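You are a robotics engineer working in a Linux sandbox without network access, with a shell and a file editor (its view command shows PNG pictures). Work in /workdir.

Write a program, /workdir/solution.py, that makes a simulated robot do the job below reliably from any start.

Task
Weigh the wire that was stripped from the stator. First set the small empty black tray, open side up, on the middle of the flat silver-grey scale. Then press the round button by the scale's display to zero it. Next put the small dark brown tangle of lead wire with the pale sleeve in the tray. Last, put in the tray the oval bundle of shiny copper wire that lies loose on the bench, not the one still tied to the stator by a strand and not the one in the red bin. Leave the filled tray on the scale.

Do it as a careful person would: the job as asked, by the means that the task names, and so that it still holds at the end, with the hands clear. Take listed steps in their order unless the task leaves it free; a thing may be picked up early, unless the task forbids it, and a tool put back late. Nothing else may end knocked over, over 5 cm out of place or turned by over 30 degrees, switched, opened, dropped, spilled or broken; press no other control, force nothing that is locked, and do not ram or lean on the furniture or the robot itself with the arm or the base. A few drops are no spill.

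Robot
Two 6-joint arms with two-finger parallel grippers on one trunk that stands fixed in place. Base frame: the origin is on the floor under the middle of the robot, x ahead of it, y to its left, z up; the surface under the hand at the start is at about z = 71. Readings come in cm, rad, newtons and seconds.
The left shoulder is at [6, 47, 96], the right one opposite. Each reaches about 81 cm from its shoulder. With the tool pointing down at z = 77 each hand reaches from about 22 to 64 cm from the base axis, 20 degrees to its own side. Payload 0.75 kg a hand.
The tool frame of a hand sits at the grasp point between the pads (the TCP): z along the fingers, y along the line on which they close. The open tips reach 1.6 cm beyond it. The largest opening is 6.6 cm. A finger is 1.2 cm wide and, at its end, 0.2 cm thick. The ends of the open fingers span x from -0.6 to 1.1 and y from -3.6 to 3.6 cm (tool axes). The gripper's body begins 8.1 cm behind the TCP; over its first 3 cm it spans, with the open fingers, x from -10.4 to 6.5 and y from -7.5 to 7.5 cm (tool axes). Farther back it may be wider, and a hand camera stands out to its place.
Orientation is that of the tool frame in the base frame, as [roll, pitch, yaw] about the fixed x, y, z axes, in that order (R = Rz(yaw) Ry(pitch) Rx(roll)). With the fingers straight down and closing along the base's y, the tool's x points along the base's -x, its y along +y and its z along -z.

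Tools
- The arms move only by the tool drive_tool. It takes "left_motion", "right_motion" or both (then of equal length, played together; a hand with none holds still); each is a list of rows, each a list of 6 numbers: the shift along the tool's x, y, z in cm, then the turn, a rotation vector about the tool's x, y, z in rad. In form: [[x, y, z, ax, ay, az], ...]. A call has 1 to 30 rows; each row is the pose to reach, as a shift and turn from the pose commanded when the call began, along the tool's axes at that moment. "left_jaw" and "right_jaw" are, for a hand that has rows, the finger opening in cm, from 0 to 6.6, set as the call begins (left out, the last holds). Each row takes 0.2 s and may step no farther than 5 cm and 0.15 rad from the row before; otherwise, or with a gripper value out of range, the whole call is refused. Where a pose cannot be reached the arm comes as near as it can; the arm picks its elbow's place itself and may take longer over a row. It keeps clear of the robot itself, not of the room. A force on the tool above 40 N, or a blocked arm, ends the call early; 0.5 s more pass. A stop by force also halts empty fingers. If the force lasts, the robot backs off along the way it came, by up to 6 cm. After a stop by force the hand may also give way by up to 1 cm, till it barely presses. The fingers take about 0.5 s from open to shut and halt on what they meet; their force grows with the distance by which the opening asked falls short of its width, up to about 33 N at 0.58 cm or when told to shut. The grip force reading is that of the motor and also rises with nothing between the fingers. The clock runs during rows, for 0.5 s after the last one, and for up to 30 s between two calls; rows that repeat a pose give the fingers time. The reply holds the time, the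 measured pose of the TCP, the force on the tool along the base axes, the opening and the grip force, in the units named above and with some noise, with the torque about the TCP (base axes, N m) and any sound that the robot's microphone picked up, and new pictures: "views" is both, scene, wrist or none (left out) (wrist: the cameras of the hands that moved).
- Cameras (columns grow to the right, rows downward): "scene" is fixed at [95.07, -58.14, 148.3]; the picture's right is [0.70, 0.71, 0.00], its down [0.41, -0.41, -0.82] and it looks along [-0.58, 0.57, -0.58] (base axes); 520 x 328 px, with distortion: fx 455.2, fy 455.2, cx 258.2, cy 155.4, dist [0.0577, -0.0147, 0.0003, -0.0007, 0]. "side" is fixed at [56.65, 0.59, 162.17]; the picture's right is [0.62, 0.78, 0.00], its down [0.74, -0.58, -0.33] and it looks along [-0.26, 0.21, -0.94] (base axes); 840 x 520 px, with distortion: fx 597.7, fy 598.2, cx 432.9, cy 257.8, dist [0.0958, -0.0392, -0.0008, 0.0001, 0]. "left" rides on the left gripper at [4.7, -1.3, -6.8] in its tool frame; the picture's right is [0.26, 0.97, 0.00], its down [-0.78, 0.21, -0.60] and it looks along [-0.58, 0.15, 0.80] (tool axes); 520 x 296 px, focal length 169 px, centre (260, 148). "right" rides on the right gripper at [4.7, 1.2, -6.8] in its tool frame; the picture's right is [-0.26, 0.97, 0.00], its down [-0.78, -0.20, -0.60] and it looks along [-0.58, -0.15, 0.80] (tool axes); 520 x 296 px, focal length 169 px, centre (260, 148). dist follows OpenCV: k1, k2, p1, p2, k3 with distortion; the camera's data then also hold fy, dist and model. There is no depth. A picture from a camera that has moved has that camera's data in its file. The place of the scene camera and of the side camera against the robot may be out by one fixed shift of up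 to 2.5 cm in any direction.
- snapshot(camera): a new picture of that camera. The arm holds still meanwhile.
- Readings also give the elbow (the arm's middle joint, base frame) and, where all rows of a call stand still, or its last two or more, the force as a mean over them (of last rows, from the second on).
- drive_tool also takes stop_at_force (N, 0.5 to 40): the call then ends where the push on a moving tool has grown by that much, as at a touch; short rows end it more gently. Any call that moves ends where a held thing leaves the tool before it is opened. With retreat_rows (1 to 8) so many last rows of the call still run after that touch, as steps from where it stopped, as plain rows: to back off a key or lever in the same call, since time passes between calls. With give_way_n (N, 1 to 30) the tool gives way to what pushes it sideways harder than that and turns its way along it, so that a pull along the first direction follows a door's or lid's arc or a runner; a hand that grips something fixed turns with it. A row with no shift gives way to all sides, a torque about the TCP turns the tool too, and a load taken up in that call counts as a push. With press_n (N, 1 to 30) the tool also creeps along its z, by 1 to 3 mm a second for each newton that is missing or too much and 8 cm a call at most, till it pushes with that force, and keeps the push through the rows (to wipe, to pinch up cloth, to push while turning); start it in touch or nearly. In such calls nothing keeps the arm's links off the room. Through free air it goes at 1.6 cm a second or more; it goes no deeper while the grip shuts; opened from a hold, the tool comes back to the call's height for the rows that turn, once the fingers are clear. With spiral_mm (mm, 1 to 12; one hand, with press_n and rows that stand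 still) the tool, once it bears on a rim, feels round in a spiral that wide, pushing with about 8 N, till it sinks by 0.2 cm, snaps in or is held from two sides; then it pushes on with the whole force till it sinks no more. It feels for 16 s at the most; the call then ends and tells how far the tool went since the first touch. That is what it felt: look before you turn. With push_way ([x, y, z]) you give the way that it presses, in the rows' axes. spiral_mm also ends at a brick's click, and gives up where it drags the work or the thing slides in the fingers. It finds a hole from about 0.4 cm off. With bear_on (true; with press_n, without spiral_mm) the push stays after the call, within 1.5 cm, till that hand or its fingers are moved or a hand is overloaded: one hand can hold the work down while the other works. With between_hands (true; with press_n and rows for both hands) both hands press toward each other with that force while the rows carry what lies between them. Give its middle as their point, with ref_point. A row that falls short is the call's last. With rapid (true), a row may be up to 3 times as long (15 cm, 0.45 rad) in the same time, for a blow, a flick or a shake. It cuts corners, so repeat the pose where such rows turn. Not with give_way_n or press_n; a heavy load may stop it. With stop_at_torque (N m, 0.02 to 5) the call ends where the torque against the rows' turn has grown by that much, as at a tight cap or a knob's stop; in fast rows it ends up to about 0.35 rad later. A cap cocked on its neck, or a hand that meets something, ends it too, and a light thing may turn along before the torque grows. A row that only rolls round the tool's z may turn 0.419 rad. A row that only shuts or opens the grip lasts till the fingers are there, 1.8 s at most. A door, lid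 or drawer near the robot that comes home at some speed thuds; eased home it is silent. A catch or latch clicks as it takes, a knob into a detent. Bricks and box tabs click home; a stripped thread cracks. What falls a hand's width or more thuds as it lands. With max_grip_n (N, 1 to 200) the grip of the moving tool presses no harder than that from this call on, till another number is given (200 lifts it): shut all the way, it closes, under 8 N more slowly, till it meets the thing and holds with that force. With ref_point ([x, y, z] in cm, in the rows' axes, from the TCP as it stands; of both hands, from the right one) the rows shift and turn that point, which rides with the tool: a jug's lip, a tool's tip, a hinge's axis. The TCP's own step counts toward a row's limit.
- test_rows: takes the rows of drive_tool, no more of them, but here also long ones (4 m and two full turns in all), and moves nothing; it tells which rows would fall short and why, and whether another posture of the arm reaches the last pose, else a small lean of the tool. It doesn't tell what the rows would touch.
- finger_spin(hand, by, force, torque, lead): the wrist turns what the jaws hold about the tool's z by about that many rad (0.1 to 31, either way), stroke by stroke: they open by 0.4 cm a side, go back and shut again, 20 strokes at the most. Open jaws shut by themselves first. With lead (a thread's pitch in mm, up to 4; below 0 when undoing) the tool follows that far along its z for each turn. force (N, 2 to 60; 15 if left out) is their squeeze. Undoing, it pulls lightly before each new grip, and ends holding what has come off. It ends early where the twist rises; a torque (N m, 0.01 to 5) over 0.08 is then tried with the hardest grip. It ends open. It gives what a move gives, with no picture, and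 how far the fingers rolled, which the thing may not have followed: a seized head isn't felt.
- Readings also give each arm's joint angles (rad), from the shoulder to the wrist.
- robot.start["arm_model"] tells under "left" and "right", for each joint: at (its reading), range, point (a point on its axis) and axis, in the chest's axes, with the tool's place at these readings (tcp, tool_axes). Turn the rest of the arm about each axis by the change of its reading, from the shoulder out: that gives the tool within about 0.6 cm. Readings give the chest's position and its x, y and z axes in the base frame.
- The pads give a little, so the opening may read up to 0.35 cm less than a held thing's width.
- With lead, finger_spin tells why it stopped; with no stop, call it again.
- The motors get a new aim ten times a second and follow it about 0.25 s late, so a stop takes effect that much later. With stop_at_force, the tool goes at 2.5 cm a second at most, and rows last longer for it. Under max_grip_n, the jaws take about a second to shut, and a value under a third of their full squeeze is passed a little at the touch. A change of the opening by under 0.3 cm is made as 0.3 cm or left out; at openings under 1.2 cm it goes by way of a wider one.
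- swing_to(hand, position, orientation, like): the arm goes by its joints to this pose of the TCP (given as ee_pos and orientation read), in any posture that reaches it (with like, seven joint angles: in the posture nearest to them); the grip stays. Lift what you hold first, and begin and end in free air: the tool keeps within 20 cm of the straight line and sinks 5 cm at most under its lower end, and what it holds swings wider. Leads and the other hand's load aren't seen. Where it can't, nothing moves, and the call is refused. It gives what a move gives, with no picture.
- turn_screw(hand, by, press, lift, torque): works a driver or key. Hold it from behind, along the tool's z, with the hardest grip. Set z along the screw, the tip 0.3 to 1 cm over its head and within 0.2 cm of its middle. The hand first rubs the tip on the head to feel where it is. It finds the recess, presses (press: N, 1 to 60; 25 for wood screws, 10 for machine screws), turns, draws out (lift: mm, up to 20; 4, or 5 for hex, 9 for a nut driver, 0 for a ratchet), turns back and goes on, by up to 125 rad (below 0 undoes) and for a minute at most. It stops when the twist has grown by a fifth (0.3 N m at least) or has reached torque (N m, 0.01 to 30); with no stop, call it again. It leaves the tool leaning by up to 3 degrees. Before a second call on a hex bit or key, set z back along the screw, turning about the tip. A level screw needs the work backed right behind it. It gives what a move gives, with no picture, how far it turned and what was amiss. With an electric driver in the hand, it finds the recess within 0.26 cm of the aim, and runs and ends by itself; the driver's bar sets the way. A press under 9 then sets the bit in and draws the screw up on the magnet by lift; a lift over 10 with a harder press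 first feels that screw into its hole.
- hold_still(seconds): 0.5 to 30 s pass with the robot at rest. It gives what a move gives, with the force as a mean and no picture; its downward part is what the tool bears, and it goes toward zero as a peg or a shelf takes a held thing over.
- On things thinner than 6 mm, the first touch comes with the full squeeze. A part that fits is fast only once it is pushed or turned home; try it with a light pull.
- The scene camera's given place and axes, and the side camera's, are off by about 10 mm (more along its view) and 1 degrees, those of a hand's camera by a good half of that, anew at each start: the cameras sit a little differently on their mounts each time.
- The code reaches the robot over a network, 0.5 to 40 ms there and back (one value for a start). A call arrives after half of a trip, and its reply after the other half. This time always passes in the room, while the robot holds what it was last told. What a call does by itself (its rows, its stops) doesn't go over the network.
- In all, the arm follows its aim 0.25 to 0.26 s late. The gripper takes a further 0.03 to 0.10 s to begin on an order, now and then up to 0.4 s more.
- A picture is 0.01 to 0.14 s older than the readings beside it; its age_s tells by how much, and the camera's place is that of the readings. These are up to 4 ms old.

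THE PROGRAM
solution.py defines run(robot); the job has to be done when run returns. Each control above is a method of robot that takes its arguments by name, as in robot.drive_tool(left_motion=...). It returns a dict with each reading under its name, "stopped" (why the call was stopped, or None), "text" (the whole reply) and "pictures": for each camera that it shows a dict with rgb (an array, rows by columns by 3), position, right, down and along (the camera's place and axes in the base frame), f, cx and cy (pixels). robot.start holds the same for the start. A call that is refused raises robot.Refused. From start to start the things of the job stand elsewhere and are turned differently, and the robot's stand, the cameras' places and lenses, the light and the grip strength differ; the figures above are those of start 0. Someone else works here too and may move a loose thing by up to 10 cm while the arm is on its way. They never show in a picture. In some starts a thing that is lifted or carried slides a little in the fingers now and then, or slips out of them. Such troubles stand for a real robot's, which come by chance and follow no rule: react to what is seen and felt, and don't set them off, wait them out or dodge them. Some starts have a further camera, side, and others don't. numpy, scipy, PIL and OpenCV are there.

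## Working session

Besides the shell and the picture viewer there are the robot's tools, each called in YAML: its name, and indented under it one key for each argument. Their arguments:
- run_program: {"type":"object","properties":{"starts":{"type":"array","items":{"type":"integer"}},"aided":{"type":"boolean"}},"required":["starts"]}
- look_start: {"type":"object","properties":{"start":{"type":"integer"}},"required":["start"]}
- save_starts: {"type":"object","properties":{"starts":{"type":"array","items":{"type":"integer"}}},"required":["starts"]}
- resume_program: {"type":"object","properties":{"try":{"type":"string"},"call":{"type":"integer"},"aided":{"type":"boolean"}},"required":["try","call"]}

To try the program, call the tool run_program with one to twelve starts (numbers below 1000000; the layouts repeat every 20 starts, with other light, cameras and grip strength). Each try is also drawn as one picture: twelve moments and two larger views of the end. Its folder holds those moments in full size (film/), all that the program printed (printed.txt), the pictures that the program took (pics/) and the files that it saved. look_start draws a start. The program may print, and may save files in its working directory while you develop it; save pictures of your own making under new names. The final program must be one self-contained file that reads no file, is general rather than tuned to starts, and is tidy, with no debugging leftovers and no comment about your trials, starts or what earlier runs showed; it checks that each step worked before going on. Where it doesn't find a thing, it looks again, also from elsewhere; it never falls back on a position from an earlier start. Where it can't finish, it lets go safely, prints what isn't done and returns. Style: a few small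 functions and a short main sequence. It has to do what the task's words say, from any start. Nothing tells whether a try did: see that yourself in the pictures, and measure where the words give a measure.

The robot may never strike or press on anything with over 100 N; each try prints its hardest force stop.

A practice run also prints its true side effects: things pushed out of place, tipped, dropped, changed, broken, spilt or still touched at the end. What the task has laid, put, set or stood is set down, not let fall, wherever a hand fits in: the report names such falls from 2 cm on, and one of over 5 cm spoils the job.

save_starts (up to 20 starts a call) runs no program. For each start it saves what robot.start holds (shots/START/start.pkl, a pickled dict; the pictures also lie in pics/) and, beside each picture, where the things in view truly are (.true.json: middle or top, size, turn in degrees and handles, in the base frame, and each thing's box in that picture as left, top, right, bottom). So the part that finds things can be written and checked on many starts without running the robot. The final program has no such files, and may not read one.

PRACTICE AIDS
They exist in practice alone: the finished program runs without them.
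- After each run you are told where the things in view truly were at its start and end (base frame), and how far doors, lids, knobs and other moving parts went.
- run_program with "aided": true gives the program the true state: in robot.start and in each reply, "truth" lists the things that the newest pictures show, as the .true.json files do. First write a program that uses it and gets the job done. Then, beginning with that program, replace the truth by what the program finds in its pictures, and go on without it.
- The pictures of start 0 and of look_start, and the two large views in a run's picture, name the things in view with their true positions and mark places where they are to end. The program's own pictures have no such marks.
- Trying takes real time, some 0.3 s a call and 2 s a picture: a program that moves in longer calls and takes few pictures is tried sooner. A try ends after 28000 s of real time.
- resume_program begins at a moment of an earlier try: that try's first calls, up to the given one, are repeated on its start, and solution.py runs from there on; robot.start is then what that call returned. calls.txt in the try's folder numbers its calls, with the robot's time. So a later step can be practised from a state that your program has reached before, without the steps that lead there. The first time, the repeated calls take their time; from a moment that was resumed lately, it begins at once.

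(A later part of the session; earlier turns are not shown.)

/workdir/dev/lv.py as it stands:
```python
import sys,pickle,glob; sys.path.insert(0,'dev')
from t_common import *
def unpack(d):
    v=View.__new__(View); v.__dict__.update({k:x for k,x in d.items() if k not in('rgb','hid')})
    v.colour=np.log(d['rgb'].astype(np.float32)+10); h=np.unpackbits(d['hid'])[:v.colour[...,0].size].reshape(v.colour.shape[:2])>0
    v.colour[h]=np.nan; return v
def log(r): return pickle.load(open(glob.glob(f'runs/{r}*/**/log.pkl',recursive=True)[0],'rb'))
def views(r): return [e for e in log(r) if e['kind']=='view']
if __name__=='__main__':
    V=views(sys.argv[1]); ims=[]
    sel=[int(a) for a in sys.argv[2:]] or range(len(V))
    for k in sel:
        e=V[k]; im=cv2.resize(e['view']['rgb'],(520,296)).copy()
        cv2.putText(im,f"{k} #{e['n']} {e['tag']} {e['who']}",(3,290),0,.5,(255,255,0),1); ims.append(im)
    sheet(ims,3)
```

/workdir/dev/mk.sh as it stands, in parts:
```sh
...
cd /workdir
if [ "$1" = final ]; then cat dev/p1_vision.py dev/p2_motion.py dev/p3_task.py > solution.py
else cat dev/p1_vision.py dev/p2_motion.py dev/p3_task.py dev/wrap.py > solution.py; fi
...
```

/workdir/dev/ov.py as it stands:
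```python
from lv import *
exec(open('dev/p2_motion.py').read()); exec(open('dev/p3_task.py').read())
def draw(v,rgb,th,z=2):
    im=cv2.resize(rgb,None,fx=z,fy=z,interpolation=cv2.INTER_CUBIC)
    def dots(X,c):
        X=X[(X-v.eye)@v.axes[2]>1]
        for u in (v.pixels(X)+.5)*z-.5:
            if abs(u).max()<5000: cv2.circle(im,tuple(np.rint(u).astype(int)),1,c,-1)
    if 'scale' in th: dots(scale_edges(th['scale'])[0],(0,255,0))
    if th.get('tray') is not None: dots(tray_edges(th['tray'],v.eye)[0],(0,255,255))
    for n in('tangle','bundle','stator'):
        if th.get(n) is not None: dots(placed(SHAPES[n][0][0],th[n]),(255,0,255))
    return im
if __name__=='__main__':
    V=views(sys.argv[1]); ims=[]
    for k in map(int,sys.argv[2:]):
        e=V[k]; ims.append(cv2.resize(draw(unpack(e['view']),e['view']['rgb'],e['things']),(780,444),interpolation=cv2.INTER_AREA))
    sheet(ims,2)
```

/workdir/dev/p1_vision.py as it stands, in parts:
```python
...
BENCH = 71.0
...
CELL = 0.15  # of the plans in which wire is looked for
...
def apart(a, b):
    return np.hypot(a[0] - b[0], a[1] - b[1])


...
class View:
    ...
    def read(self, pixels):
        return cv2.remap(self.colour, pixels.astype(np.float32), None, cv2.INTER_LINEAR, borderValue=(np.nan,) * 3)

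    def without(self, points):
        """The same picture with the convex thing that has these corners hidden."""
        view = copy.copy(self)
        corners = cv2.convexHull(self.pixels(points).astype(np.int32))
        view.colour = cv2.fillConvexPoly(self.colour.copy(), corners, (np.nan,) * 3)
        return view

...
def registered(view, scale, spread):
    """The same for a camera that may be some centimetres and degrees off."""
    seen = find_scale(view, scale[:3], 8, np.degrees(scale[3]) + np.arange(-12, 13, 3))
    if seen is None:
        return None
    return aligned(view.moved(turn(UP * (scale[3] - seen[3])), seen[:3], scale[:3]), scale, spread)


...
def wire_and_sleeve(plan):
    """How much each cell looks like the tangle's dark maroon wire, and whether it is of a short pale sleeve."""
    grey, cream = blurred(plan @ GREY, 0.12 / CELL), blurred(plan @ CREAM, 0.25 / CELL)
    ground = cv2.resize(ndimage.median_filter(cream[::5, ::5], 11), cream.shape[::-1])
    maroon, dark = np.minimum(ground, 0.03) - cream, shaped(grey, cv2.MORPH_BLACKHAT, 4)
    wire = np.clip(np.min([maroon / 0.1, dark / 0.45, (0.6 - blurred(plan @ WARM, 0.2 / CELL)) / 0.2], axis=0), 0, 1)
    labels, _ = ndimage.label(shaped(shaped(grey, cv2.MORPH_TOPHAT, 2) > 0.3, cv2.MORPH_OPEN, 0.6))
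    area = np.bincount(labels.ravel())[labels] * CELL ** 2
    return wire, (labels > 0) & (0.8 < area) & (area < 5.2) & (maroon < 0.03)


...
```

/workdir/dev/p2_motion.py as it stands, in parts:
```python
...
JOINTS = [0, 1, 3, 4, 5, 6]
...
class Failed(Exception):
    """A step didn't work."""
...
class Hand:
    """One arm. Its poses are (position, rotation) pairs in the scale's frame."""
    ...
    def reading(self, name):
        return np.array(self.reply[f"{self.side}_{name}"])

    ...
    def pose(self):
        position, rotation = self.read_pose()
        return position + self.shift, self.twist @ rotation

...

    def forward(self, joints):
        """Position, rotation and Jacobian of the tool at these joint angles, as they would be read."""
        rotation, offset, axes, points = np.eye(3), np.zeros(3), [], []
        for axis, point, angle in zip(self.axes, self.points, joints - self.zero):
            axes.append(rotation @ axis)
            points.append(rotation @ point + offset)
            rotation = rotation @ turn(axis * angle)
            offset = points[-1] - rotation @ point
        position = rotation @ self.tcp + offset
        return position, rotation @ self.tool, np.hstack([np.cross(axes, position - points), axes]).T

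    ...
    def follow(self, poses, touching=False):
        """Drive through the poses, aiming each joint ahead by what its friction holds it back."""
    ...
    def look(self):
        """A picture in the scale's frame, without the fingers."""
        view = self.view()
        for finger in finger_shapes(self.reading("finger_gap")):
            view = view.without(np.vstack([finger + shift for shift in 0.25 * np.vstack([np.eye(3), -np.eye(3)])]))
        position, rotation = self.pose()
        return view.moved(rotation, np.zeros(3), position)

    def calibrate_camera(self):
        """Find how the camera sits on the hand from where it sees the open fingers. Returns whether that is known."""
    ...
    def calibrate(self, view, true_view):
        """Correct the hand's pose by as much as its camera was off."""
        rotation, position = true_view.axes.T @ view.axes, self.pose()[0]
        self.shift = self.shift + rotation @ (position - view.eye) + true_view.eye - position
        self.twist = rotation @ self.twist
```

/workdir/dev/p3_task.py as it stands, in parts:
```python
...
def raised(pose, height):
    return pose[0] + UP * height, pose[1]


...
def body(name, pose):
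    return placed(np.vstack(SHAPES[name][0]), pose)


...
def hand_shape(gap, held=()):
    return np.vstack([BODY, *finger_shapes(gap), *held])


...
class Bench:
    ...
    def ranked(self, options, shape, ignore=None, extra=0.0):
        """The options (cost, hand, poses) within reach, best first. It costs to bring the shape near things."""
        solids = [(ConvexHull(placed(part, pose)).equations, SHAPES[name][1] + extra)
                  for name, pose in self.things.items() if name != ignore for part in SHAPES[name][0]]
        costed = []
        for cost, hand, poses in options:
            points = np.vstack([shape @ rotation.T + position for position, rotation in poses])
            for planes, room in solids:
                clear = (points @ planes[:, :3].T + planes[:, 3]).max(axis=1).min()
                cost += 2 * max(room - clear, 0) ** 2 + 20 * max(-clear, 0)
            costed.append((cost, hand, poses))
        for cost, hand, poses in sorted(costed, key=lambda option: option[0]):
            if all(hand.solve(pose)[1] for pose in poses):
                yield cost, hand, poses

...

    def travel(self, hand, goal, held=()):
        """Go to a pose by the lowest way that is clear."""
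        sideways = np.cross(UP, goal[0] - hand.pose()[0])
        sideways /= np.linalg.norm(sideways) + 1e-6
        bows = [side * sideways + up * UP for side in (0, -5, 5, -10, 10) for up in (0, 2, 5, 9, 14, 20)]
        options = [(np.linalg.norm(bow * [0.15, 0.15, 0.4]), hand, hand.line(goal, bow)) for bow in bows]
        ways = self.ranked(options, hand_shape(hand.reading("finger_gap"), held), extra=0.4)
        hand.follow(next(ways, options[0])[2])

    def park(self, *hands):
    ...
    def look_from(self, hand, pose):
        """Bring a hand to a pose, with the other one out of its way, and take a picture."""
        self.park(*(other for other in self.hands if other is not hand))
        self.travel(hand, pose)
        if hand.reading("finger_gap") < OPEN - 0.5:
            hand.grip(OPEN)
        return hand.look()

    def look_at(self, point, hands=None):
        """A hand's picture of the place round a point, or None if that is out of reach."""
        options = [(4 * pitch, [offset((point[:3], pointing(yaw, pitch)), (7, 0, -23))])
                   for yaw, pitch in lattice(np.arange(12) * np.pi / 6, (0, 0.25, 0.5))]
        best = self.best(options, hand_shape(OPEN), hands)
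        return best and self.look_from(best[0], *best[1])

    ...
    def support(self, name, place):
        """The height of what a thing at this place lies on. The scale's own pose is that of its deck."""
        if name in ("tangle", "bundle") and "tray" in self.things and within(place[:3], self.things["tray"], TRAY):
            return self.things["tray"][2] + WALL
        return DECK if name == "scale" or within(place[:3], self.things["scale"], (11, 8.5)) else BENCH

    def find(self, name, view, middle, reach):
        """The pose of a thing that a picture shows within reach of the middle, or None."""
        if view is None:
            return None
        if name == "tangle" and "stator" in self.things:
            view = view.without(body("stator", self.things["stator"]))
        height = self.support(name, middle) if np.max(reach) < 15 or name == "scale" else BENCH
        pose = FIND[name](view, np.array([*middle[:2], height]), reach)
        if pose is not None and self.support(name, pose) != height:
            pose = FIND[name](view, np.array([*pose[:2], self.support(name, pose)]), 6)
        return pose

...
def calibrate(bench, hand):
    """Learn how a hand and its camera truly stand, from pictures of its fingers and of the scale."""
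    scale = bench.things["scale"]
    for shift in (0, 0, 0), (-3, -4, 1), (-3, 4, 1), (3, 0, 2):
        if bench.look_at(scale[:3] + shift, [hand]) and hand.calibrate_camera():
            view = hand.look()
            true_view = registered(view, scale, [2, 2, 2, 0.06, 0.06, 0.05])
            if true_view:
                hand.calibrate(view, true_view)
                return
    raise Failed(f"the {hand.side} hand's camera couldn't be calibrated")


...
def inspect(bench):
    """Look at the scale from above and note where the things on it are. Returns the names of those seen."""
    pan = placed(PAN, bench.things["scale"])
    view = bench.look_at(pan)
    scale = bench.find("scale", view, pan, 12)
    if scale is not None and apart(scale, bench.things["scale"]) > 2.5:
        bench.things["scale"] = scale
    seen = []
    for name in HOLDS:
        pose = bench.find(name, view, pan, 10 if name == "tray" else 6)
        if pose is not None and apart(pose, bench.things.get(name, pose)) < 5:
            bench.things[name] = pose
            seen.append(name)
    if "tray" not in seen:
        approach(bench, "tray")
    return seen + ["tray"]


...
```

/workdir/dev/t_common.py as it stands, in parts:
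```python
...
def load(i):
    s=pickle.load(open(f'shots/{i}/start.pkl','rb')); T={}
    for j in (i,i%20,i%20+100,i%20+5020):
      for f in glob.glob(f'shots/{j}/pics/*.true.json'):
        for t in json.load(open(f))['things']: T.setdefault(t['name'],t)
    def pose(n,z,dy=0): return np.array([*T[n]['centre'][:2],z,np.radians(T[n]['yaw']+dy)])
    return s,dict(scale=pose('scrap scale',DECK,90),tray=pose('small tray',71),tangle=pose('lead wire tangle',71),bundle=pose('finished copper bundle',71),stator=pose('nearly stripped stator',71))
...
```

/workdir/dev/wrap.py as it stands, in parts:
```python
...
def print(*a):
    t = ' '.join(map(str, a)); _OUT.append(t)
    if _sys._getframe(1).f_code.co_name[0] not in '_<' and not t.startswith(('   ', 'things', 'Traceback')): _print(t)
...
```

View /workdir/dev/v.png

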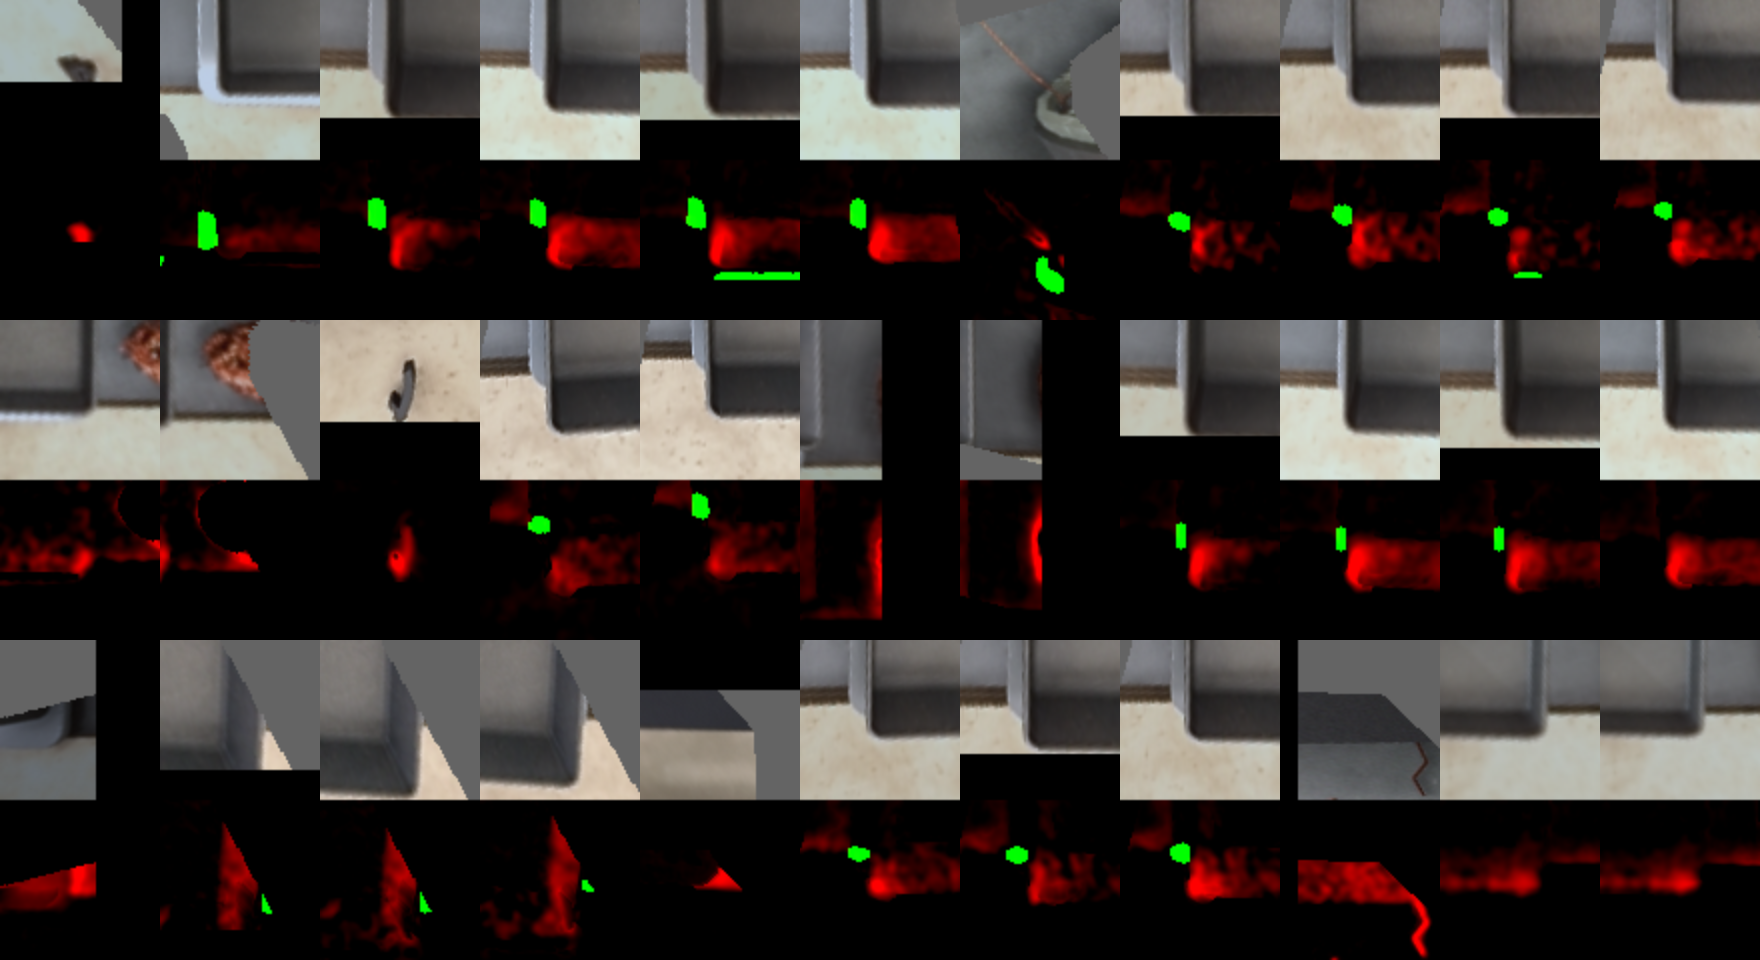

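```bash
cd /workdir; python - <<'E'
s=open('dev/p1_vision.py').read()
s=s.replace('''    area = np.bincount(labels.ravel())[labels] * CELL ** 2
    return wire, (labels > 0) & (0.8 < area) & (area < 5.2) & (maroon < 0.03)
''','''    area, tint = (np.bincount(labels.ravel(), weights)[labels] * CELL ** 2 for weights in (None, cream.ravel()))
    return wire, (labels > 0) & (0.8 < area) & (area < 5.2) & (tint > 0) & (maroon < 0.03)
''')
open('dev/p1_vision.py','w').write(s)
E
python dev/all1.py | head -9; python dev/c5.py 2>/dev/null | awk '$0 ~ /\[ ?0\.[4-9]/'
```

```text
('bundle', 'near') {'hit': 62, 'none': 6}
('bundle', 'sweep') {'hit': 3, 'none': 255}
('bundle', 'zone') {'hit': 92, 'none': 2}
('tangle', 'near') {'hit': 88, 'none': 1}
('tangle', 'sweep') {'hit': 7, 'false': 2, 'none': 228}
('tangle', 'zone') {'hit': 88, 'none': 6}
('tray', 'near') {'hit': 55}
('tray', 'sweep') {'none': 33}
('tray', 'zone') {'hit': 93, 'false': 1}
007_start7 12 tare 18 [ 0.65  4.11  3.02  2.02  0.19  0.05  0.1  -0.09]
007_start7 12 tare 10 [ 0.41  3.17  0.    0.   -9.   -9.    0.06 -0.08]
008_start7 17 tare/look_from 10 [ 0.4   4.21  0.    0.   -9.   -9.    0.05 -0.07]
011_start309 8 tare/look_from 10 [ 0.42  4.65  0.    0.   -9.   -9.    0.07 -0.08]
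011_start309 9 tare 10 [ 0.42  5.43  0.    0.   -9.   -9.    0.07 -0.08]
013_start477 12 persist/put/approach/look_from 10 [ 0.45  5.34  0.    0.   -9.   -9.    0.1  -0.1 ]
013_start562 9 persist/put/approach/look_from 18 [ 0.47  5.81  1.59  0.   -9.   -9.    0.09 -0.09]
013_start562 9 persist/put/approach/look_from 10 [ 0.46  5.82  1.15  0.   -9.   -9.    0.12 -0.1 ]
013_start562 11 persist/tare/view_display/look_from 10 [ 0.42  4.87  0.    0.   -9.   -9.    0.06 -0.07]
013_start586 8 persist/put/approach/look_from 18 [ 0.46  5.23  0.    0.   -9.   -9.   -0.04 -0.06]
 [ 0.42  3.35  1.25  0.   -9.   -9.    0.05 -0.14]
 [ 0.74  5.07  2.72  3.01  0.51  0.08  0.1  -0.11]
 [ 0.82  5.65  3.11  4.04  0.68  0.12  0.14 -0.08]
 [ 0.9   7.14  4.91  5.29  0.82  0.15  0.17 -0.05]]
```

```bash
cd /workdir; sed -i 's/ & (tint > 0) & / \& (tint > -0.01 * area) \& /' dev/p1_vision.py; cat > dev/fr.py <<'E'
from ov import *
class Rb: pass
rb=Rb(); rb.start=pickle.load(open('shots/0/start.pkl','rb')); H={s:Hand(rb,s) for s in('left','right')}
rows=[]
for d in sorted(glob.glob('runs/01[1-9]*/log.pkl')):
    L=pickle.load(open(d,'rb')); taus={s:[] for s in H}
    for e in L:
        if e['kind']=='call' and e['name']=='drive_tool':
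            s='left' if 'left_motion' in e['kw'] else 'right'; r=e['reply']; q=np.array(r[s+'_joint angles'])[JOINTS]
            J=H[s].forward(q)[2].copy(); J[:3]/=100
            tau=J.T@np.r_[r[s+'_force'],r[s+'_torque']]; taus[s].append(tau)
            rows.append((np.linalg.norm(r[s+'_force']),q[2],q[4],*tau))
    print(d[9:-8],[np.percentile(abs(np.array(t)),90,axis=0) for t in taus.values()])
rows=np.array(rows)
for a in np.arange(.4,1.7,.1):
    m=(rows[:,1]>=a)&(rows[:,1]<a+.1)
    if m.any(): print(round(a,1),m.sum(),np.percentile(rows[m,0],[50,90,100]))
E
python dev/fr.py
```

```text
start223 [array([1.68, 4.19, 6.31, 0.34, 4.73, 0.07]), array([1.69, 3.07, 6.39, 0.57, 5.04, 0.1 ])]
start244 [array([1.  , 4.9 , 6.51, 0.37, 5.18, 0.06]), array([0.99, 4.41, 7.44, 0.31, 5.87, 0.08])]
start265 [array([0.99, 4.37, 6.64, 0.46, 4.77, 0.05]), array([1.31, 2.94, 5.18, 0.51, 4.35, 0.08])]
start288 [array([1.32, 4.52, 6.5 , 0.48, 4.62, 0.06]), array([1.21, 4.11, 6.41, 0.35, 5.32, 0.08])]
start309 [array([0.93, 4.06, 6.34, 0.26, 5.05, 0.07]), array([2.19, 4.11, 6.09, 0.49, 4.99, 0.09])]
start330 [array([1.83, 3.48, 6.33, 0.46, 5.29, 0.08]), array([0.46, 4.25, 5.44, 0.22, 4.11, 0.06])]
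start351 [array([0.99, 4.67, 6.78, 0.35, 5.1 , 0.07]), array([1.05, 3.77, 6.84, 0.26, 6.01, 0.06])]
start372 [array([0.84, 4.14, 6.26, 0.29, 5.08, 0.07]), array([1.63, 4.27, 5.8 , 0.57, 3.92, 0.07])]
start393 [array([0.79, 3.51, 6.71, 0.25, 5.21, 0.05]), array([0.54, 4.49, 6.47, 0.18, 4.95, 0.05])]
start414 [array([1.47, 4.11, 6.61, 0.5 , 4.17, 0.08]), array([1.27, 3.87, 6.75, 0.27, 5.76, 0.08])]
start414 [array([1.55, 4.71, 6.53, 0.45, 5.26, 0.06]), array([1.15, 3.72, 6.17, 0.25, 5.01, 0.1 ])]
start435 [array([1.03, 4.43, 6.78, 0.35, 5.07, 0.06]), array([1.82, 4.21, 5.59, 0.4 , 4.33, 0.08])]
start456 [array([1.45, 5.01, 6.15, 0.65, 4.96, 0.07]), array([0.68, 4.04, 6.22, 0.26, 5.35, 0.06])]
start477 [array([1.06, 5.01, 7.19, 0.39, 5.93, 0.06]), array([0.52, 3.65, 5.71, 0.16, 4.69, 0.05])]
start498 [array([0.71, 4.6 , 7.08, 0.36, 5.39, 0.06]), array([0.49, 3.38, 5.15, 0.22, 4.93, 0.08])]
start519 [array([0.54, 4.19, 5.51, 0.3 , 4.44, 0.07]), array([0.71, 4.52, 5.7 , 0.23, 5.64, 0.08])]
start520 [array([0.73, 3.77, 6.06, 0.34, 4.16, 0.08]), array([1.16, 3.9 , 6.81, 0.09, 5.14, 0.04])]
start541 [array([1.25, 4.18, 6.92, 0.53, 4.71, 0.05]), array([1.74, 3.85, 6.59, 0.64, 4.89, 0.06])]
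start562 [array([1.61, 4.34, 6.91, 0.38, 5.16, 0.08]), array([0.79, 4.43, 6.74, 0.23, 5.25, 0.05])]
start586 [array([0.83, 3.94, 5.79, 0.43, 3.62, 0.08]), array([1.13, 3.02, 6.51, 0.24, 4.84, 0.07])]
start607 [array([0.64, 3.33, 7.2 , 0.16, 5.74, 0.09]), array([0.52, 4.09, 5.01, 0.26, 4.57, 0.08])]
0.4 11 [29.59 33.14 36.43]
0.5 8 [25.73 33.1  36.29]
0.6 28 [28.07 33.93 35.74]
0.7 98 [18.53 33.03 37.59]
0.8 111 [22.64 32.47 36.75]
0.9 74 [17.74 28.78 35.94]
1.0 74 [18.72 26.95 31.66]
1.1 119 [13.16 25.52 34.55]
1.2 135 [11.37 25.2  32.3 ]
1.3 71 [14.59 24.28 34.67]
1.4 79 [16.   20.33 23.15]
1.5 52 [10.87 19.66 34.34]
1.6 56 [11.13 18.19 22.77]
```

```bash
cd /workdir; cat dev/dry2.py; cat > dev/k2.py <<'E'
from ov import *
class Rb: pass
rb=Rb(); rb.start=pickle.load(open('shots/0/start.pkl','rb')); h=Hand(rb,'left')
print(h.points,h.axes,h.tcp,h.tool,h.zero,sep='\n')
for q in (.3,.4,.5,.6,.7,.8,.9,1,1.2):
    out=[]
    for j in ([0.5,0.9,q,0,1.5,0],[0.5,1.1,q,.3,1.0,1]):
        p,R,_=h.forward(np.array(j)); out+=[np.linalg.norm(p-L*R[:,2]-h.shoulder) for L in (20,22,24)]
    print(q,np.array(out))
E
python dev/k2.py
```

```text
import sys; sys.path.insert(0,'dev')
from t_common import load,STARTS,time
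import numpy as np
exec(''.join(open(f'dev/{p}.py').read() for p in('p1_vision','p2_motion','p3_task')))
class Rb:
    def __init__(s,st): s.start=st
i=int(sys.argv[1]); s,T=load(i); b=Bench(Rb(s)); b.things.update(T); print(T)
for h in b.hands:
  for c,pick in grips('tray',T['tray']):
    q,ok=h.solve(pick); q2,ok2=h.solve(offset(pick,HOVER['tray']))
    pl=[h.solve(along_with(pick,T['tray'],sp)) for _,sp in spots('tray',b.things)]
    if any(p[1] for p in pl): print(h.side,round(c,2),pick[0],pick[1][:,2],q,ok,q2,ok2,[p[1] for p in pl])
[[  6.    47.    91.2 ]
 [  6.    47.    96.  ]
 [ 11.04  43.84 126.  ]
 [ 27.97  33.22 125.27]
 [ 36.44  27.91 124.91]
 [ 36.35  27.98 114.44]]
[[ 0.    0.   -1.  ]
 [ 0.53  0.85  0.  ]
 [ 0.53  0.85  0.  ]
 [-0.85  0.53  0.04]
 [ 0.53  0.85  0.  ]
 [ 0.01 -0.01  1.  ]]
[ 36.27  28.05 104.94]
[[-1.    0.   -0.01]
 [ 0.    1.    0.01]
 [ 0.01  0.01 -1.  ]]
[ 0.56 -0.    1.61 -0.    1.55  0.56]
0.3 [60.5  60.5  60.56 60.49 59.52 58.6 ]
0.4 [60.27 60.36 60.53 60.26 59.37 58.54]
0.5 [59.89 60.08 60.35 59.87 59.08 58.34]
0.6 [59.35 59.65 60.01 59.34 58.64 58.  ]
0.7 [58.67 59.07 59.53 58.66 58.05 57.5 ]
0.8 [57.85 58.34 58.9  57.83 57.32 56.87]
0.9 [56.87 57.47 58.12 56.86 56.44 56.09]
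1 [55.76 56.45 57.2  55.75 55.43 55.17]
1.2 [53.12 53.99 54.93 53.11 52.98 52.93]
```

```bash
cd /workdir; cat > dev/mv.py <<'E'
import pickle,glob,sys,numpy as np
for d in sorted(sum((glob.glob(f'runs/{a}*/log.pkl') for a in sys.argv[1:]),[])):
    L=pickle.load(open(d,'rb')); T={}; out=[]; gap=6
    V=[e for e in L if e['kind']=='view']
    names=set()
    for e in L:
        if e['kind']!='call': continue
        r=e['reply']; gap=min(r.get('left_finger_gap',gap),r.get('right_finger_gap',gap)); 
        for t in r.get('truth') or []:
            if 'centre' not in t or t['centre'][1]<-55: continue
            o=T.get(t['name']); names.add(t['name'])
            if o is not None and np.linalg.norm(np.subtract(o[0],t['centre']))>1 and abs(o[0][2]-t['centre'][2])<.3 and t['centre'][2]<73.6: out.append((e['n'],t['name'],o[0],t['centre']))
            T[t['name']]=(t['centre'],e['n'])
    print(d[5:-8],out[:4])
print(names)
E
python dev/mv.py 00 01 | cut -c1-330
```

```text
Traceback (most recent call last):
  File "/workdir/dev/mv.py", line 4, in <module>
    V=[e for e in L if e['kind']=='view']
                       ~^^^^^^^^
KeyError: 'kind'
```

```bash
cd /workdir; python dev/mv.py 007 008 009 01 | cut -c1-400
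```

```text
007_start7 [(1, 'broken plastic piece', [59.4, 18.8, 72.8], [62.6, 9.6, 72.8]), (1, 'broken plastic piece', [62.6, 9.6, 72.8], [66.4, 21.1, 72.7]), (2, 'broken plastic piece', [66.4, 21.1, 72.7], [59.4, 18.8, 72.8]), (2, 'broken plastic piece', [59.4, 18.8, 72.8], [62.6, 9.6, 72.8])]
008_start1 [(4, 'copper lead snip', [22.1, -31.8, 71.2], [25.1, -39.9, 71.2]), (4, 'copper lead snip', [25.1, -39.9, 71.2], [22.1, -31.8, 71.2]), (5, 'copper lead snip', [22.1, -31.8, 71.2], [25.1, -39.9, 71.2]), (5, 'copper lead snip', [25.1, -39.9, 71.2], [22.1, -31.8, 71.2])]
008_start2 [(1, 'broken plastic piece', [59.4, 18.8, 72.8], [62.6, 9.6, 72.8]), (2, 'broken plastic piece', [62.6, 9.6, 72.8], [59.4, 18.8, 72.8]), (2, 'broken plastic piece', [59.4, 18.8, 72.8], [62.6, 9.6, 72.8]), (3, 'broken plastic piece', [62.6, 9.6, 72.8], [70.3, 3.4, 72.9])]
008_start6 [(1, 'broken plastic piece', [59.4, 28.8, 72.8], [62.6, 19.6, 72.8]), (1, 'broken plastic piece', [62.6, 19.6, 72.8], [66.4, 31.1, 72.7]), (2, 'broken plastic piece', [66.4, 31.1, 72.7], [59.4, 28.8, 72.8]), (2, 'broken plastic piece', [59.4, 28.8, 72.8], [62.6, 19.6, 72.8])]
008_start7 [(1, 'broken plastic piece', [59.4, 18.8, 72.8], [62.6, 9.6, 72.8]), (1, 'broken plastic piece', [62.6, 9.6, 72.8], [66.4, 21.1, 72.7]), (2, 'broken plastic piece', [66.4, 21.1, 72.7], [59.4, 18.8, 72.8]), (2, 'broken plastic piece', [59.4, 18.8, 72.8], [62.6, 9.6, 72.8])]
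009_start201 [(1, 'broken plastic piece', [64.4, 23.8, 72.8], [71.4, 26.1, 72.7]), (1, 'broken plastic piece', [71.4, 26.1, 72.7], [72.2, 36.6, 72.6]), (1, 'broken plastic piece', [72.2, 36.6, 72.6], [67.6, 14.6, 72.8]), (2, 'broken plastic piece', [67.6, 14.6, 72.8], [64.4, 23.8, 72.8])]
009_start223 [(1, 'broken plastic piece', [64.4, 23.8, 72.8], [67.6, 14.6, 72.8]), (1, 'broken plastic piece', [67.6, 14.6, 72.8], [71.4, 26.1, 72.7]), (1, 'broken plastic piece', [71.4, 26.1, 72.7], [73.9, 20.0, 72.9]), (2, 'broken plastic piece', [73.9, 20.0, 72.9], [64.4, 23.8, 72.8])]
009_start244 [(1, 'broken plastic piece', [64.4, 18.8, 72.8], [67.6, 9.6, 72.8]), (1, 'broken plastic piece', [67.6, 9.6, 72.8], [71.4, 21.1, 72.7]), (1, 'broken plastic piece', [71.4, 21.1, 72.7], [72.2, 31.6, 72.6]), (2, 'broken plastic piece', [73.9, 15.0, 72.9], [64.4, 18.8, 72.8])]
009_start265 [(3, 'broken plastic piece', [64.4, 23.8, 72.8], [67.6, 14.6, 72.8]), (6, 'copper lead snip', [25.1, -39.9, 71.2], [22.1, -31.8, 71.2]), (7, 'broken plastic piece', [67.6, 14.6, 72.8], [64.4, 23.8, 72.8]), (8, 'broken plastic piece', [64.4, 23.8, 72.8], [67.6, 14.6, 72.8])]
009_start288 [(1, 'copper lead snip', [17.1, -31.8, 71.2], [20.1, -39.9, 71.2]), (2, 'copper lead snip', [20.1, -39.9, 71.2], [17.1, -31.8, 71.2]), (2, 'copper lead snip', [17.1, -31.8, 71.2], [20.1, -39.9, 71.2]), (3, 'copper lead snip', [20.1, -39.9, 71.2], [17.1, -31.8, 71.2])]
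009_start309 [(1, 'broken plastic piece', [64.4, 23.8, 72.8], [67.6, 14.6, 72.8]), (2, 'broken plastic piece', [67.6, 14.6, 72.8], [64.4, 23.8, 72.8]), (2, 'broken plastic piece', [64.4, 23.8, 72.8], [67.6, 14.6, 72.8]), (3, 'copper lead snip', [22.1, -31.8, 71.2], [25.1, -39.9, 71.2])]
009_start330 [(1, 'broken plastic piece', [59.4, 13.8, 72.8], [62.6, 4.6, 72.8]), (2, 'broken plastic piece', [62.6, 4.6, 72.8], [59.4, 13.8, 72.8]), (2, 'broken plastic piece', [59.4, 13.8, 72.8], [62.6, 4.6, 72.8]), (4, 'copper lead snip', [17.1, -41.8, 71.2], [20.1, -49.9, 71.2])]
009_start351 [(1, 'broken plastic piece', [59.4, 23.8, 72.8], [62.6, 14.6, 72.8]), (1, 'broken plastic piece', [62.6, 14.6, 72.8], [66.4, 26.1, 72.7]), (2, 'broken plastic piece', [66.4, 26.1, 72.7], [59.4, 23.8, 72.8]), (2, 'broken plastic piece', [59.4, 23.8, 72.8], [62.6, 14.6, 72.8])]
010_start201 [(1, 'broken plastic piece', [64.4, 23.8, 72.8], [71.4, 26.1, 72.7]), (1, 'broken plastic piece', [71.4, 26.1, 72.7], [72.2, 36.6, 72.6]), (1, 'broken plastic piece', [72.2, 36.6, 72.6], [67.6, 14.6, 72.8]), (2, 'broken plastic piece', [67.6, 14.6, 72.8], [64.4, 23.8, 72.8])]
011_start223 [(1, 'broken plastic piece', [64.4, 23.8, 72.8], [67.6, 14.6, 72.8]), (1, 'broken plastic piece', [67.6, 14.6, 72.8], [71.4, 26.1, 72.7]), (1, 'broken plastic piece', [71.4, 26.1, 72.7], [73.9, 20.0, 72.9]), (2, 'broken plastic piece', [73.9, 20.0, 72.9], [64.4, 23.8, 72.8])]
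011_start244 [(1, 'broken plastic piece', [64.4, 18.8, 72.8], [67.6, 9.6, 72.8]), (1, 'broken plastic piece', [67.6, 9.6, 72.8], [71.4, 21.1, 72.7]), (1, 'broken plastic piece', [71.4, 21.1, 72.7], [72.2, 31.6, 72.6]), (2, 'broken plastic piece', [73.9, 15.0, 72.9], [64.4, 18.8, 72.8])]
011_start265 [(3, 'broken plastic piece', [64.4, 23.8, 72.8], [67.6, 14.6, 72.8]), (6, 'copper lead snip', [25.1, -39.9, 71.2], [22.1, -31.8, 71.2]), (7, 'broken plastic piece', [67.6, 14.6, 72.8], [64.4, 23.8, 72.8]), (8, 'broken plastic piece', [64.4, 23.8, 72.8], [67.6, 14.6, 72.8])]
011_start288 [(1, 'copper lead snip', [17.1, -31.8, 71.2], [20.1, -39.9, 71.2]), (2, 'copper lead snip', [20.1, -39.9, 71.2], [17.1, -31.8, 71.2]), (2, 'copper lead snip', [17.1, -31.8, 71.2], [20.1, -39.9, 71.2]), (3, 'copper lead snip', [20.1, -39.9, 71.2], [17.1, -31.8, 71.2])]
011_start309 [(1, 'broken plastic piece', [64.4, 23.8, 72.8], [67.6, 14.6, 72.8]), (2, 'broken plastic piece', [67.6, 14.6, 72.8], [64.4, 23.8, 72.8]), (2, 'broken plastic piece', [64.4, 23.8, 72.8], [67.6, 14.6, 72.8]), (3, 'copper lead snip', [22.1, -31.8, 71.2], [25.1, -39.9, 71.2])]
011_start330 [(1, 'broken plastic piece', [59.4, 13.8, 72.8], [62.6, 4.6, 72.8]), (2, 'broken plastic piece', [62.6, 4.6, 72.8], [59.4, 13.8, 72.8]), (2, 'broken plastic piece', [59.4, 13.8, 72.8], [62.6, 4.6, 72.8]), (4, 'copper lead snip', [17.1, -41.8, 71.2], [20.1, -49.9, 71.2])]
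011_start351 [(1, 'broken plastic piece', [59.4, 23.8, 72.8], [62.6, 14.6, 72.8]), (1, 'broken plastic piece', [62.6, 14.6, 72.8], [66.4, 26.1, 72.7]), (2, 'broken plastic piece', [66.4, 26.1, 72.7], [59.4, 23.8, 72.8]), (2, 'broken plastic piece', [59.4, 23.8, 72.8], [62.6, 14.6, 72.8])]
011_start372 [(1, 'broken plastic piece', [64.4, 18.8, 72.8], [67.6, 9.6, 72.8]), (1, 'broken plastic piece', [67.6, 9.6, 72.8], [71.4, 21.1, 72.7]), (2, 'broken plastic piece', [71.4, 21.1, 72.7], [64.4, 18.8, 72.8]), (2, 'broken plastic piece', [64.4, 18.8, 72.8], [67.6, 9.6, 72.8])]
011_start393 [(1, 'broken plastic piece', [59.4, 18.8, 72.8], [67.2, 31.6, 72.6]), (1, 'broken plastic piece', [67.2, 31.6, 72.6], [66.4, 21.1, 72.7]), (1, 'broken plastic piece', [66.4, 21.1, 72.7], [62.6, 9.6, 72.8]), (2, 'broken plastic piece', [62.6, 9.6, 72.8], [59.4, 18.8, 72.8])]
011_start414 [(1, 'broken plastic piece', [59.4, 23.8, 72.8], [62.6, 14.6, 72.8]), (2, 'broken plastic piece', [62.6, 14.6, 72.8], [59.4, 23.8, 72.8]), (2, 'broken plastic piece', [59.4, 23.8, 72.8], [62.6, 14.6, 72.8]), (3, 'broken plastic piece', [62.6, 14.6, 72.8], [70.3, 8.4, 72.9])]
012_start414 [(1, 'broken plastic piece', [59.4, 23.8, 72.8], [62.6, 14.6, 72.8]), (2, 'broken plastic piece', [62.6, 14.6, 72.8], [59.4, 23.8, 72.8]), (2, 'broken plastic piece', [59.4, 23.8, 72.8], [62.6, 14.6, 72.8]), (3, 'broken plastic piece', [62.6, 14.6, 72.8], [70.3, 8.4, 72.9])]
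013_start435 [(3, 'copper lead snip', [22.1, -31.8, 71.2], [25.1, -39.9, 71.2]), (4, 'copper lead snip', [25.1, -39.9, 71.2], [22.1, -31.8, 71.2]), (5, 'copper lead snip', [22.1, -31.8, 71.2], [25.1, -39.9, 71.2]), (5, 'copper lead snip', [25.1, -39.9, 71.2], [22.1, -31.8, 71.2])]
013_start456 [(1, 'broken plastic piece', [59.4, 18.8, 72.8], [62.6, 9.6, 72.8]), (1, 'broken plastic piece', [62.6, 9.6, 72.8], [66.4, 21.1, 72.7]), (2, 'broken plastic piece', [66.4, 21.1, 72.7], [59.4, 18.8, 72.8]), (2, 'broken plastic piece', [59.4, 18.8, 72.8], [62.6, 9.6, 72.8])]
013_start477 [(1, 'broken plastic piece', [59.4, 18.8, 72.8], [62.6, 9.6, 72.8]), (2, 'broken plastic piece', [62.6, 9.6, 72.8], [59.4, 18.8, 72.8]), (2, 'broken plastic piece', [59.4, 18.8, 72.8], [62.6, 9.6, 72.8]), (6, 'broken plastic piece', [62.6, 9.6, 72.8], [59.4, 18.8, 72.8])]
013_start498 [(1, 'copper lead snip', [17.1, -36.8, 71.2], [20.1, -44.9, 71.2]), (2, 'copper lead snip', [20.1, -44.9, 71.2], [17.1, -36.8, 71.2]), (2, 'copper lead snip', [17.1, -36.8, 71.2], [20.1, -44.9, 71.2]), (3, 'copper lead snip', [20.1, -44.9, 71.2], [17.1, -36.8, 71.2])]
013_start519 [(1, 'broken plastic piece', [59.4, 18.8, 72.8], [62.6, 9.6, 72.8]), (1, 'broken plastic piece', [62.6, 9.6, 72.8], [70.3, 3.4, 72.9]), (2, 'broken plastic piece', [70.3, 3.4, 72.9], [59.4, 18.8, 72.8]), (2, 'broken plastic piece', [59.4, 18.8, 72.8], [62.6, 9.6, 72.8])]
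013_start520 [(1, 'broken plastic piece', [59.4, 28.8, 72.8], [67.2, 41.6, 72.6]), (2, 'broken plastic piece', [67.2, 41.6, 72.6], [59.4, 28.8, 72.8]), (2, 'broken plastic piece', [59.4, 28.8, 72.8], [67.2, 41.6, 72.6]), (3, 'copper lead snip', [17.1, -26.8, 71.2], [20.1, -34.9, 71.2])]
013_start541 [(1, 'broken plastic piece', [64.4, 23.8, 72.8], [72.2, 36.6, 72.6]), (1, 'broken plastic piece', [72.2, 36.6, 72.6], [71.4, 26.1, 72.7]), (2, 'broken plastic piece', [71.4, 26.1, 72.7], [64.4, 23.8, 72.8]), (2, 'broken plastic piece', [64.4, 23.8, 72.8], [72.2, 36.6, 72.6])]
013_start562 [(1, 'broken plastic piece', [59.4, 18.8, 72.8], [62.6, 9.6, 72.8]), (1, 'broken plastic piece', [62.6, 9.6, 72.8], [66.4, 21.1, 72.7]), (2, 'broken plastic piece', [66.4, 21.1, 72.7], [59.4, 18.8, 72.8]), (2, 'broken plastic piece', [59.4, 18.8, 72.8], [62.6, 9.6, 72.8])]
013_start586 [(1, 'broken plastic piece', [59.4, 28.8, 72.8], [62.6, 19.6, 72.8]), (2, 'broken plastic piece', [62.6, 19.6, 72.8], [59.4, 28.8, 72.8]), (2, 'broken plastic piece', [59.4, 28.8, 72.8], [62.6, 19.6, 72.8]), (3, 'broken plastic piece', [62.6, 19.6, 72.8], [59.4, 28.8, 72.8])]
013_start607 [(1, 'broken plastic piece', [59.4, 18.8, 72.8], [62.6, 9.6, 72.8]), (1, 'broken plastic piece', [62.6, 9.6, 72.8], [66.4, 21.1, 72.7]), (2, 'broken plastic piece', [66.4, 21.1, 72.7], [59.4, 18.8, 72.8]), (2, 'broken plastic piece', [59.4, 18.8, 72.8], [62.6, 9.6, 72.8])]
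{'broken plastic piece', 'nearly stripped stator', 'scrap scale', 'spring clip', 'copper lead snip', 'scrap scale tare button', 'plywood board', 'connector housing', 'terminal winding frame', 'long bolt', 'small tray', 'plain winding frame', 'copper wire', 'copper wire ball', 'lead wire tangle', 'finished copper bundle'}
```

View /workdir/start0/pics/000_side.png

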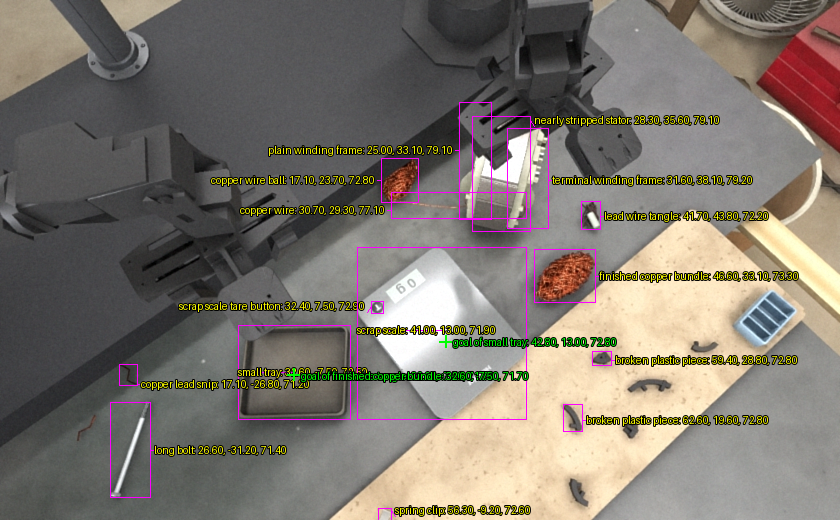

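```bash
cd /workdir; python - <<'E'
import json,glob
for f in glob.glob('shots/0/pics/*side*.true.json'):
    d=json.load(open(f)); print(d.keys())
    for t in d['things']:
        if t['name'].startswith(('scrap','small','lead','finished')): print(t)
    for k in d:
        if k!='things': print(k,d[k])
E
cat start0/pics/000_side.json | head -c 1500
```

```text
dict_keys(['time_s', 'things'])
{'name': 'small tray', 'centre': [32.6, -7.5, 72.5], 'size': [15.0, 13.0, 3.0], 'yaw': -128.0, 'tilt': 0, 'foot_top_z': [71.0, 74.0], 'box': [238, 325, 350, 419]}
{'name': 'scrap scale pan', 'top': [42.8, 13.0, 72.8], 'size': [14.6, 14.0], 'yaw': -90.0}
{'name': 'scrap scale tare button', 'centre': [32.4, 7.5, 72.9], 'handles': [[32.4, 7.5, 73.1]], 'moves': 'slides', 'axis': [0.0, 0.0, -1.0], 'now': -0.0, 'shut_open': [0.0, 0.2], 'box': [371, 301, 383, 313]}
{'name': 'lead wire tangle', 'centre': [41.7, 43.8, 72.2], 'size': [4.8, 2.4, 2.3], 'yaw': -45.0, 'tilt': 0, 'foot_top_z': [71.0, 73.3], 'box': [581, 201, 600, 229]}
{'name': 'finished copper bundle', 'centre': [46.6, 33.1, 73.3], 'size': [10.1, 5.0, 4.6], 'yaw': -91.0, 'tilt': 0, 'foot_top_z': [71.0, 75.6], 'box': [534, 249, 595, 302]}
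{'name': 'scrap scale', 'centre': [41.0, 13.0, 71.9], 'size': [17.0, 22.0, 1.8], 'yaw': -90.0, 'tilt': 0, 'foot_top_z': [71.0, 72.8], 'box': [357, 247, 526, 419]}
time_s 0.0
{"position": [56.65, 0.59, 162.17], "right": [0.6197, 0.7848, 0.0], "down": [0.7404, -0.5846, -0.3318], "along": [-0.2604, 0.2056, -0.9433], "f": 597.7, "cx": 432.9, "cy": 257.8, "fy": 598.2, "dist": [0.0958, -0.0392, -0.0008, 0.0001, 0], "model": "radial", "age_s": 0.101}
```

```bash
cd /workdir; python - <<'E'
s=open('dev/p2_motion.py').read()
s=s.replace('''    def forward(self, joints):
''','''    def strain(self, pose):
        """A cost for stretching the arm: its friction then reads as a force large enough to stop it."""
        wrist = pose[0] - self.shift - 20 * self.twist.T @ pose[1][:, 2]
        return max(np.linalg.norm(wrist - self.shoulder) - 58, 0) ** 2

    def forward(self, joints):
''')
open('dev/p2_motion.py','w').write(s)
s=open('dev/p3_task.py').read()
s=s.replace('''            costed.append((cost, hand, poses))
''','''            costed.append((cost + max(map(hand.strain, poses)), hand, poses))
''')
s=s.replace('''    def travel(self, hand, goal, held=()):
        """Go to a pose by the lowest way that is clear."""
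''','''    def travel(self, hand, goal, held=(), room=0.4):
        """Go to a pose by the lowest way that is clear. After one stop, go on with more room."""
''').replace('''        ways = self.ranked(options, hand_shape(hand.reading("finger_gap"), held), extra=0.4)
        hand.follow(next(ways, options[0])[2])
''','''        ways = self.ranked(options, hand_shape(hand.reading("finger_gap"), held), extra=room)
        try:
            hand.follow(next(ways, options[0])[2])
        except Failed:
            if room > 1:
                raise
            self.travel(hand, goal, held, room + 1)
''')
s=s.replace('''        if name == "tangle" and "stator" in self.things:
            view = view.without(body("stator", self.things["stator"]))
        height = self.support(name, middle) if np.max(reach) < 15 or name == "scale" else BENCH
''','''        near = np.max(reach) < 15
        for other in ["stator"] if near else ["stator", "tray"]:  # their dark nooks look like the tangle
            if name == "tangle" and other in self.things:
                view = view.without(body(other, self.things[other]))
        height = self.support(name, middle) if near or name == "scale" else BENCH
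''')
s=s.replace('''    """Learn how a hand and its camera truly stand, from pictures of its fingers and of the scale."""
    scale = bench.things["scale"]
    for shift in (0, 0, 0), (-3, -4, 1), (-3, 4, 1), (3, 0, 2):
        if bench.look_at(scale[:3] + shift, [hand]) and hand.calibrate_camera():
            view = hand.look()
            true_view = registered(view, scale, [2, 2, 2, 0.06, 0.06, 0.05])
            if true_view:
                hand.calibrate(view, true_view)
                return
    raise Failed(f"the {hand.side} hand's camera couldn't be calibrated")
''','''    """Learn how a hand and its camera truly stand, from its fingers and from the scale, seen afar and then close."""
    scale, spread = bench.things["scale"], [2, 2, 2, 0.06, 0.06, 0.05]
    for shift in (0, 0, 0), (-3, -4, 1), (-3, 4, 1), (3, 0, 2):
        view = bench.look_at(scale[:3] + shift, [hand])
        if view and hand.calibrate(view, registered(view, scale, spread)):
            view = bench.look_from(hand, raised(hand.pose(), -10))
            if hand.calibrate(view, registered(view, scale, spread)):
                return
    raise Failed(f"the {hand.side} hand's camera couldn't be calibrated")
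''')
s=s.replace('''        if pose is not None and apart(pose, bench.things.get(name, pose)) < 5:
''','''        if pose is not None and name in bench.things and apart(pose, bench.things[name]) < 5:
''')
open('dev/p3_task.py','w').write(s)
E
grep -n "calibrate" dev/p2_motion.py dev/p3_task.py
```

```text
dev/p2_motion.py:172:    def calibrate_camera(self):
dev/p2_motion.py:181:    def calibrate(self, view, true_view):
dev/p3_task.py:222:def calibrate(bench, hand):
dev/p3_task.py:227:        if view and hand.calibrate(view, registered(view, scale, spread)):
dev/p3_task.py:229:            if hand.calibrate(view, registered(view, scale, spread)):
dev/p3_task.py:231:    raise Failed(f"the {hand.side} hand's camera couldn't be calibrated")
dev/p3_task.py:235:    """Find the scale, calibrate the hands and the fixed cameras against it, and find the other things."""
dev/p3_task.py:237:        hand.calibrate_camera()
dev/p3_task.py:241:        calibrate(bench, hand)
dev/p3_task.py:363:    """A close picture of the scale's display and button, by which the hand is calibrated anew."""
dev/p3_task.py:369:    hand.calibrate(view, true_view)
```

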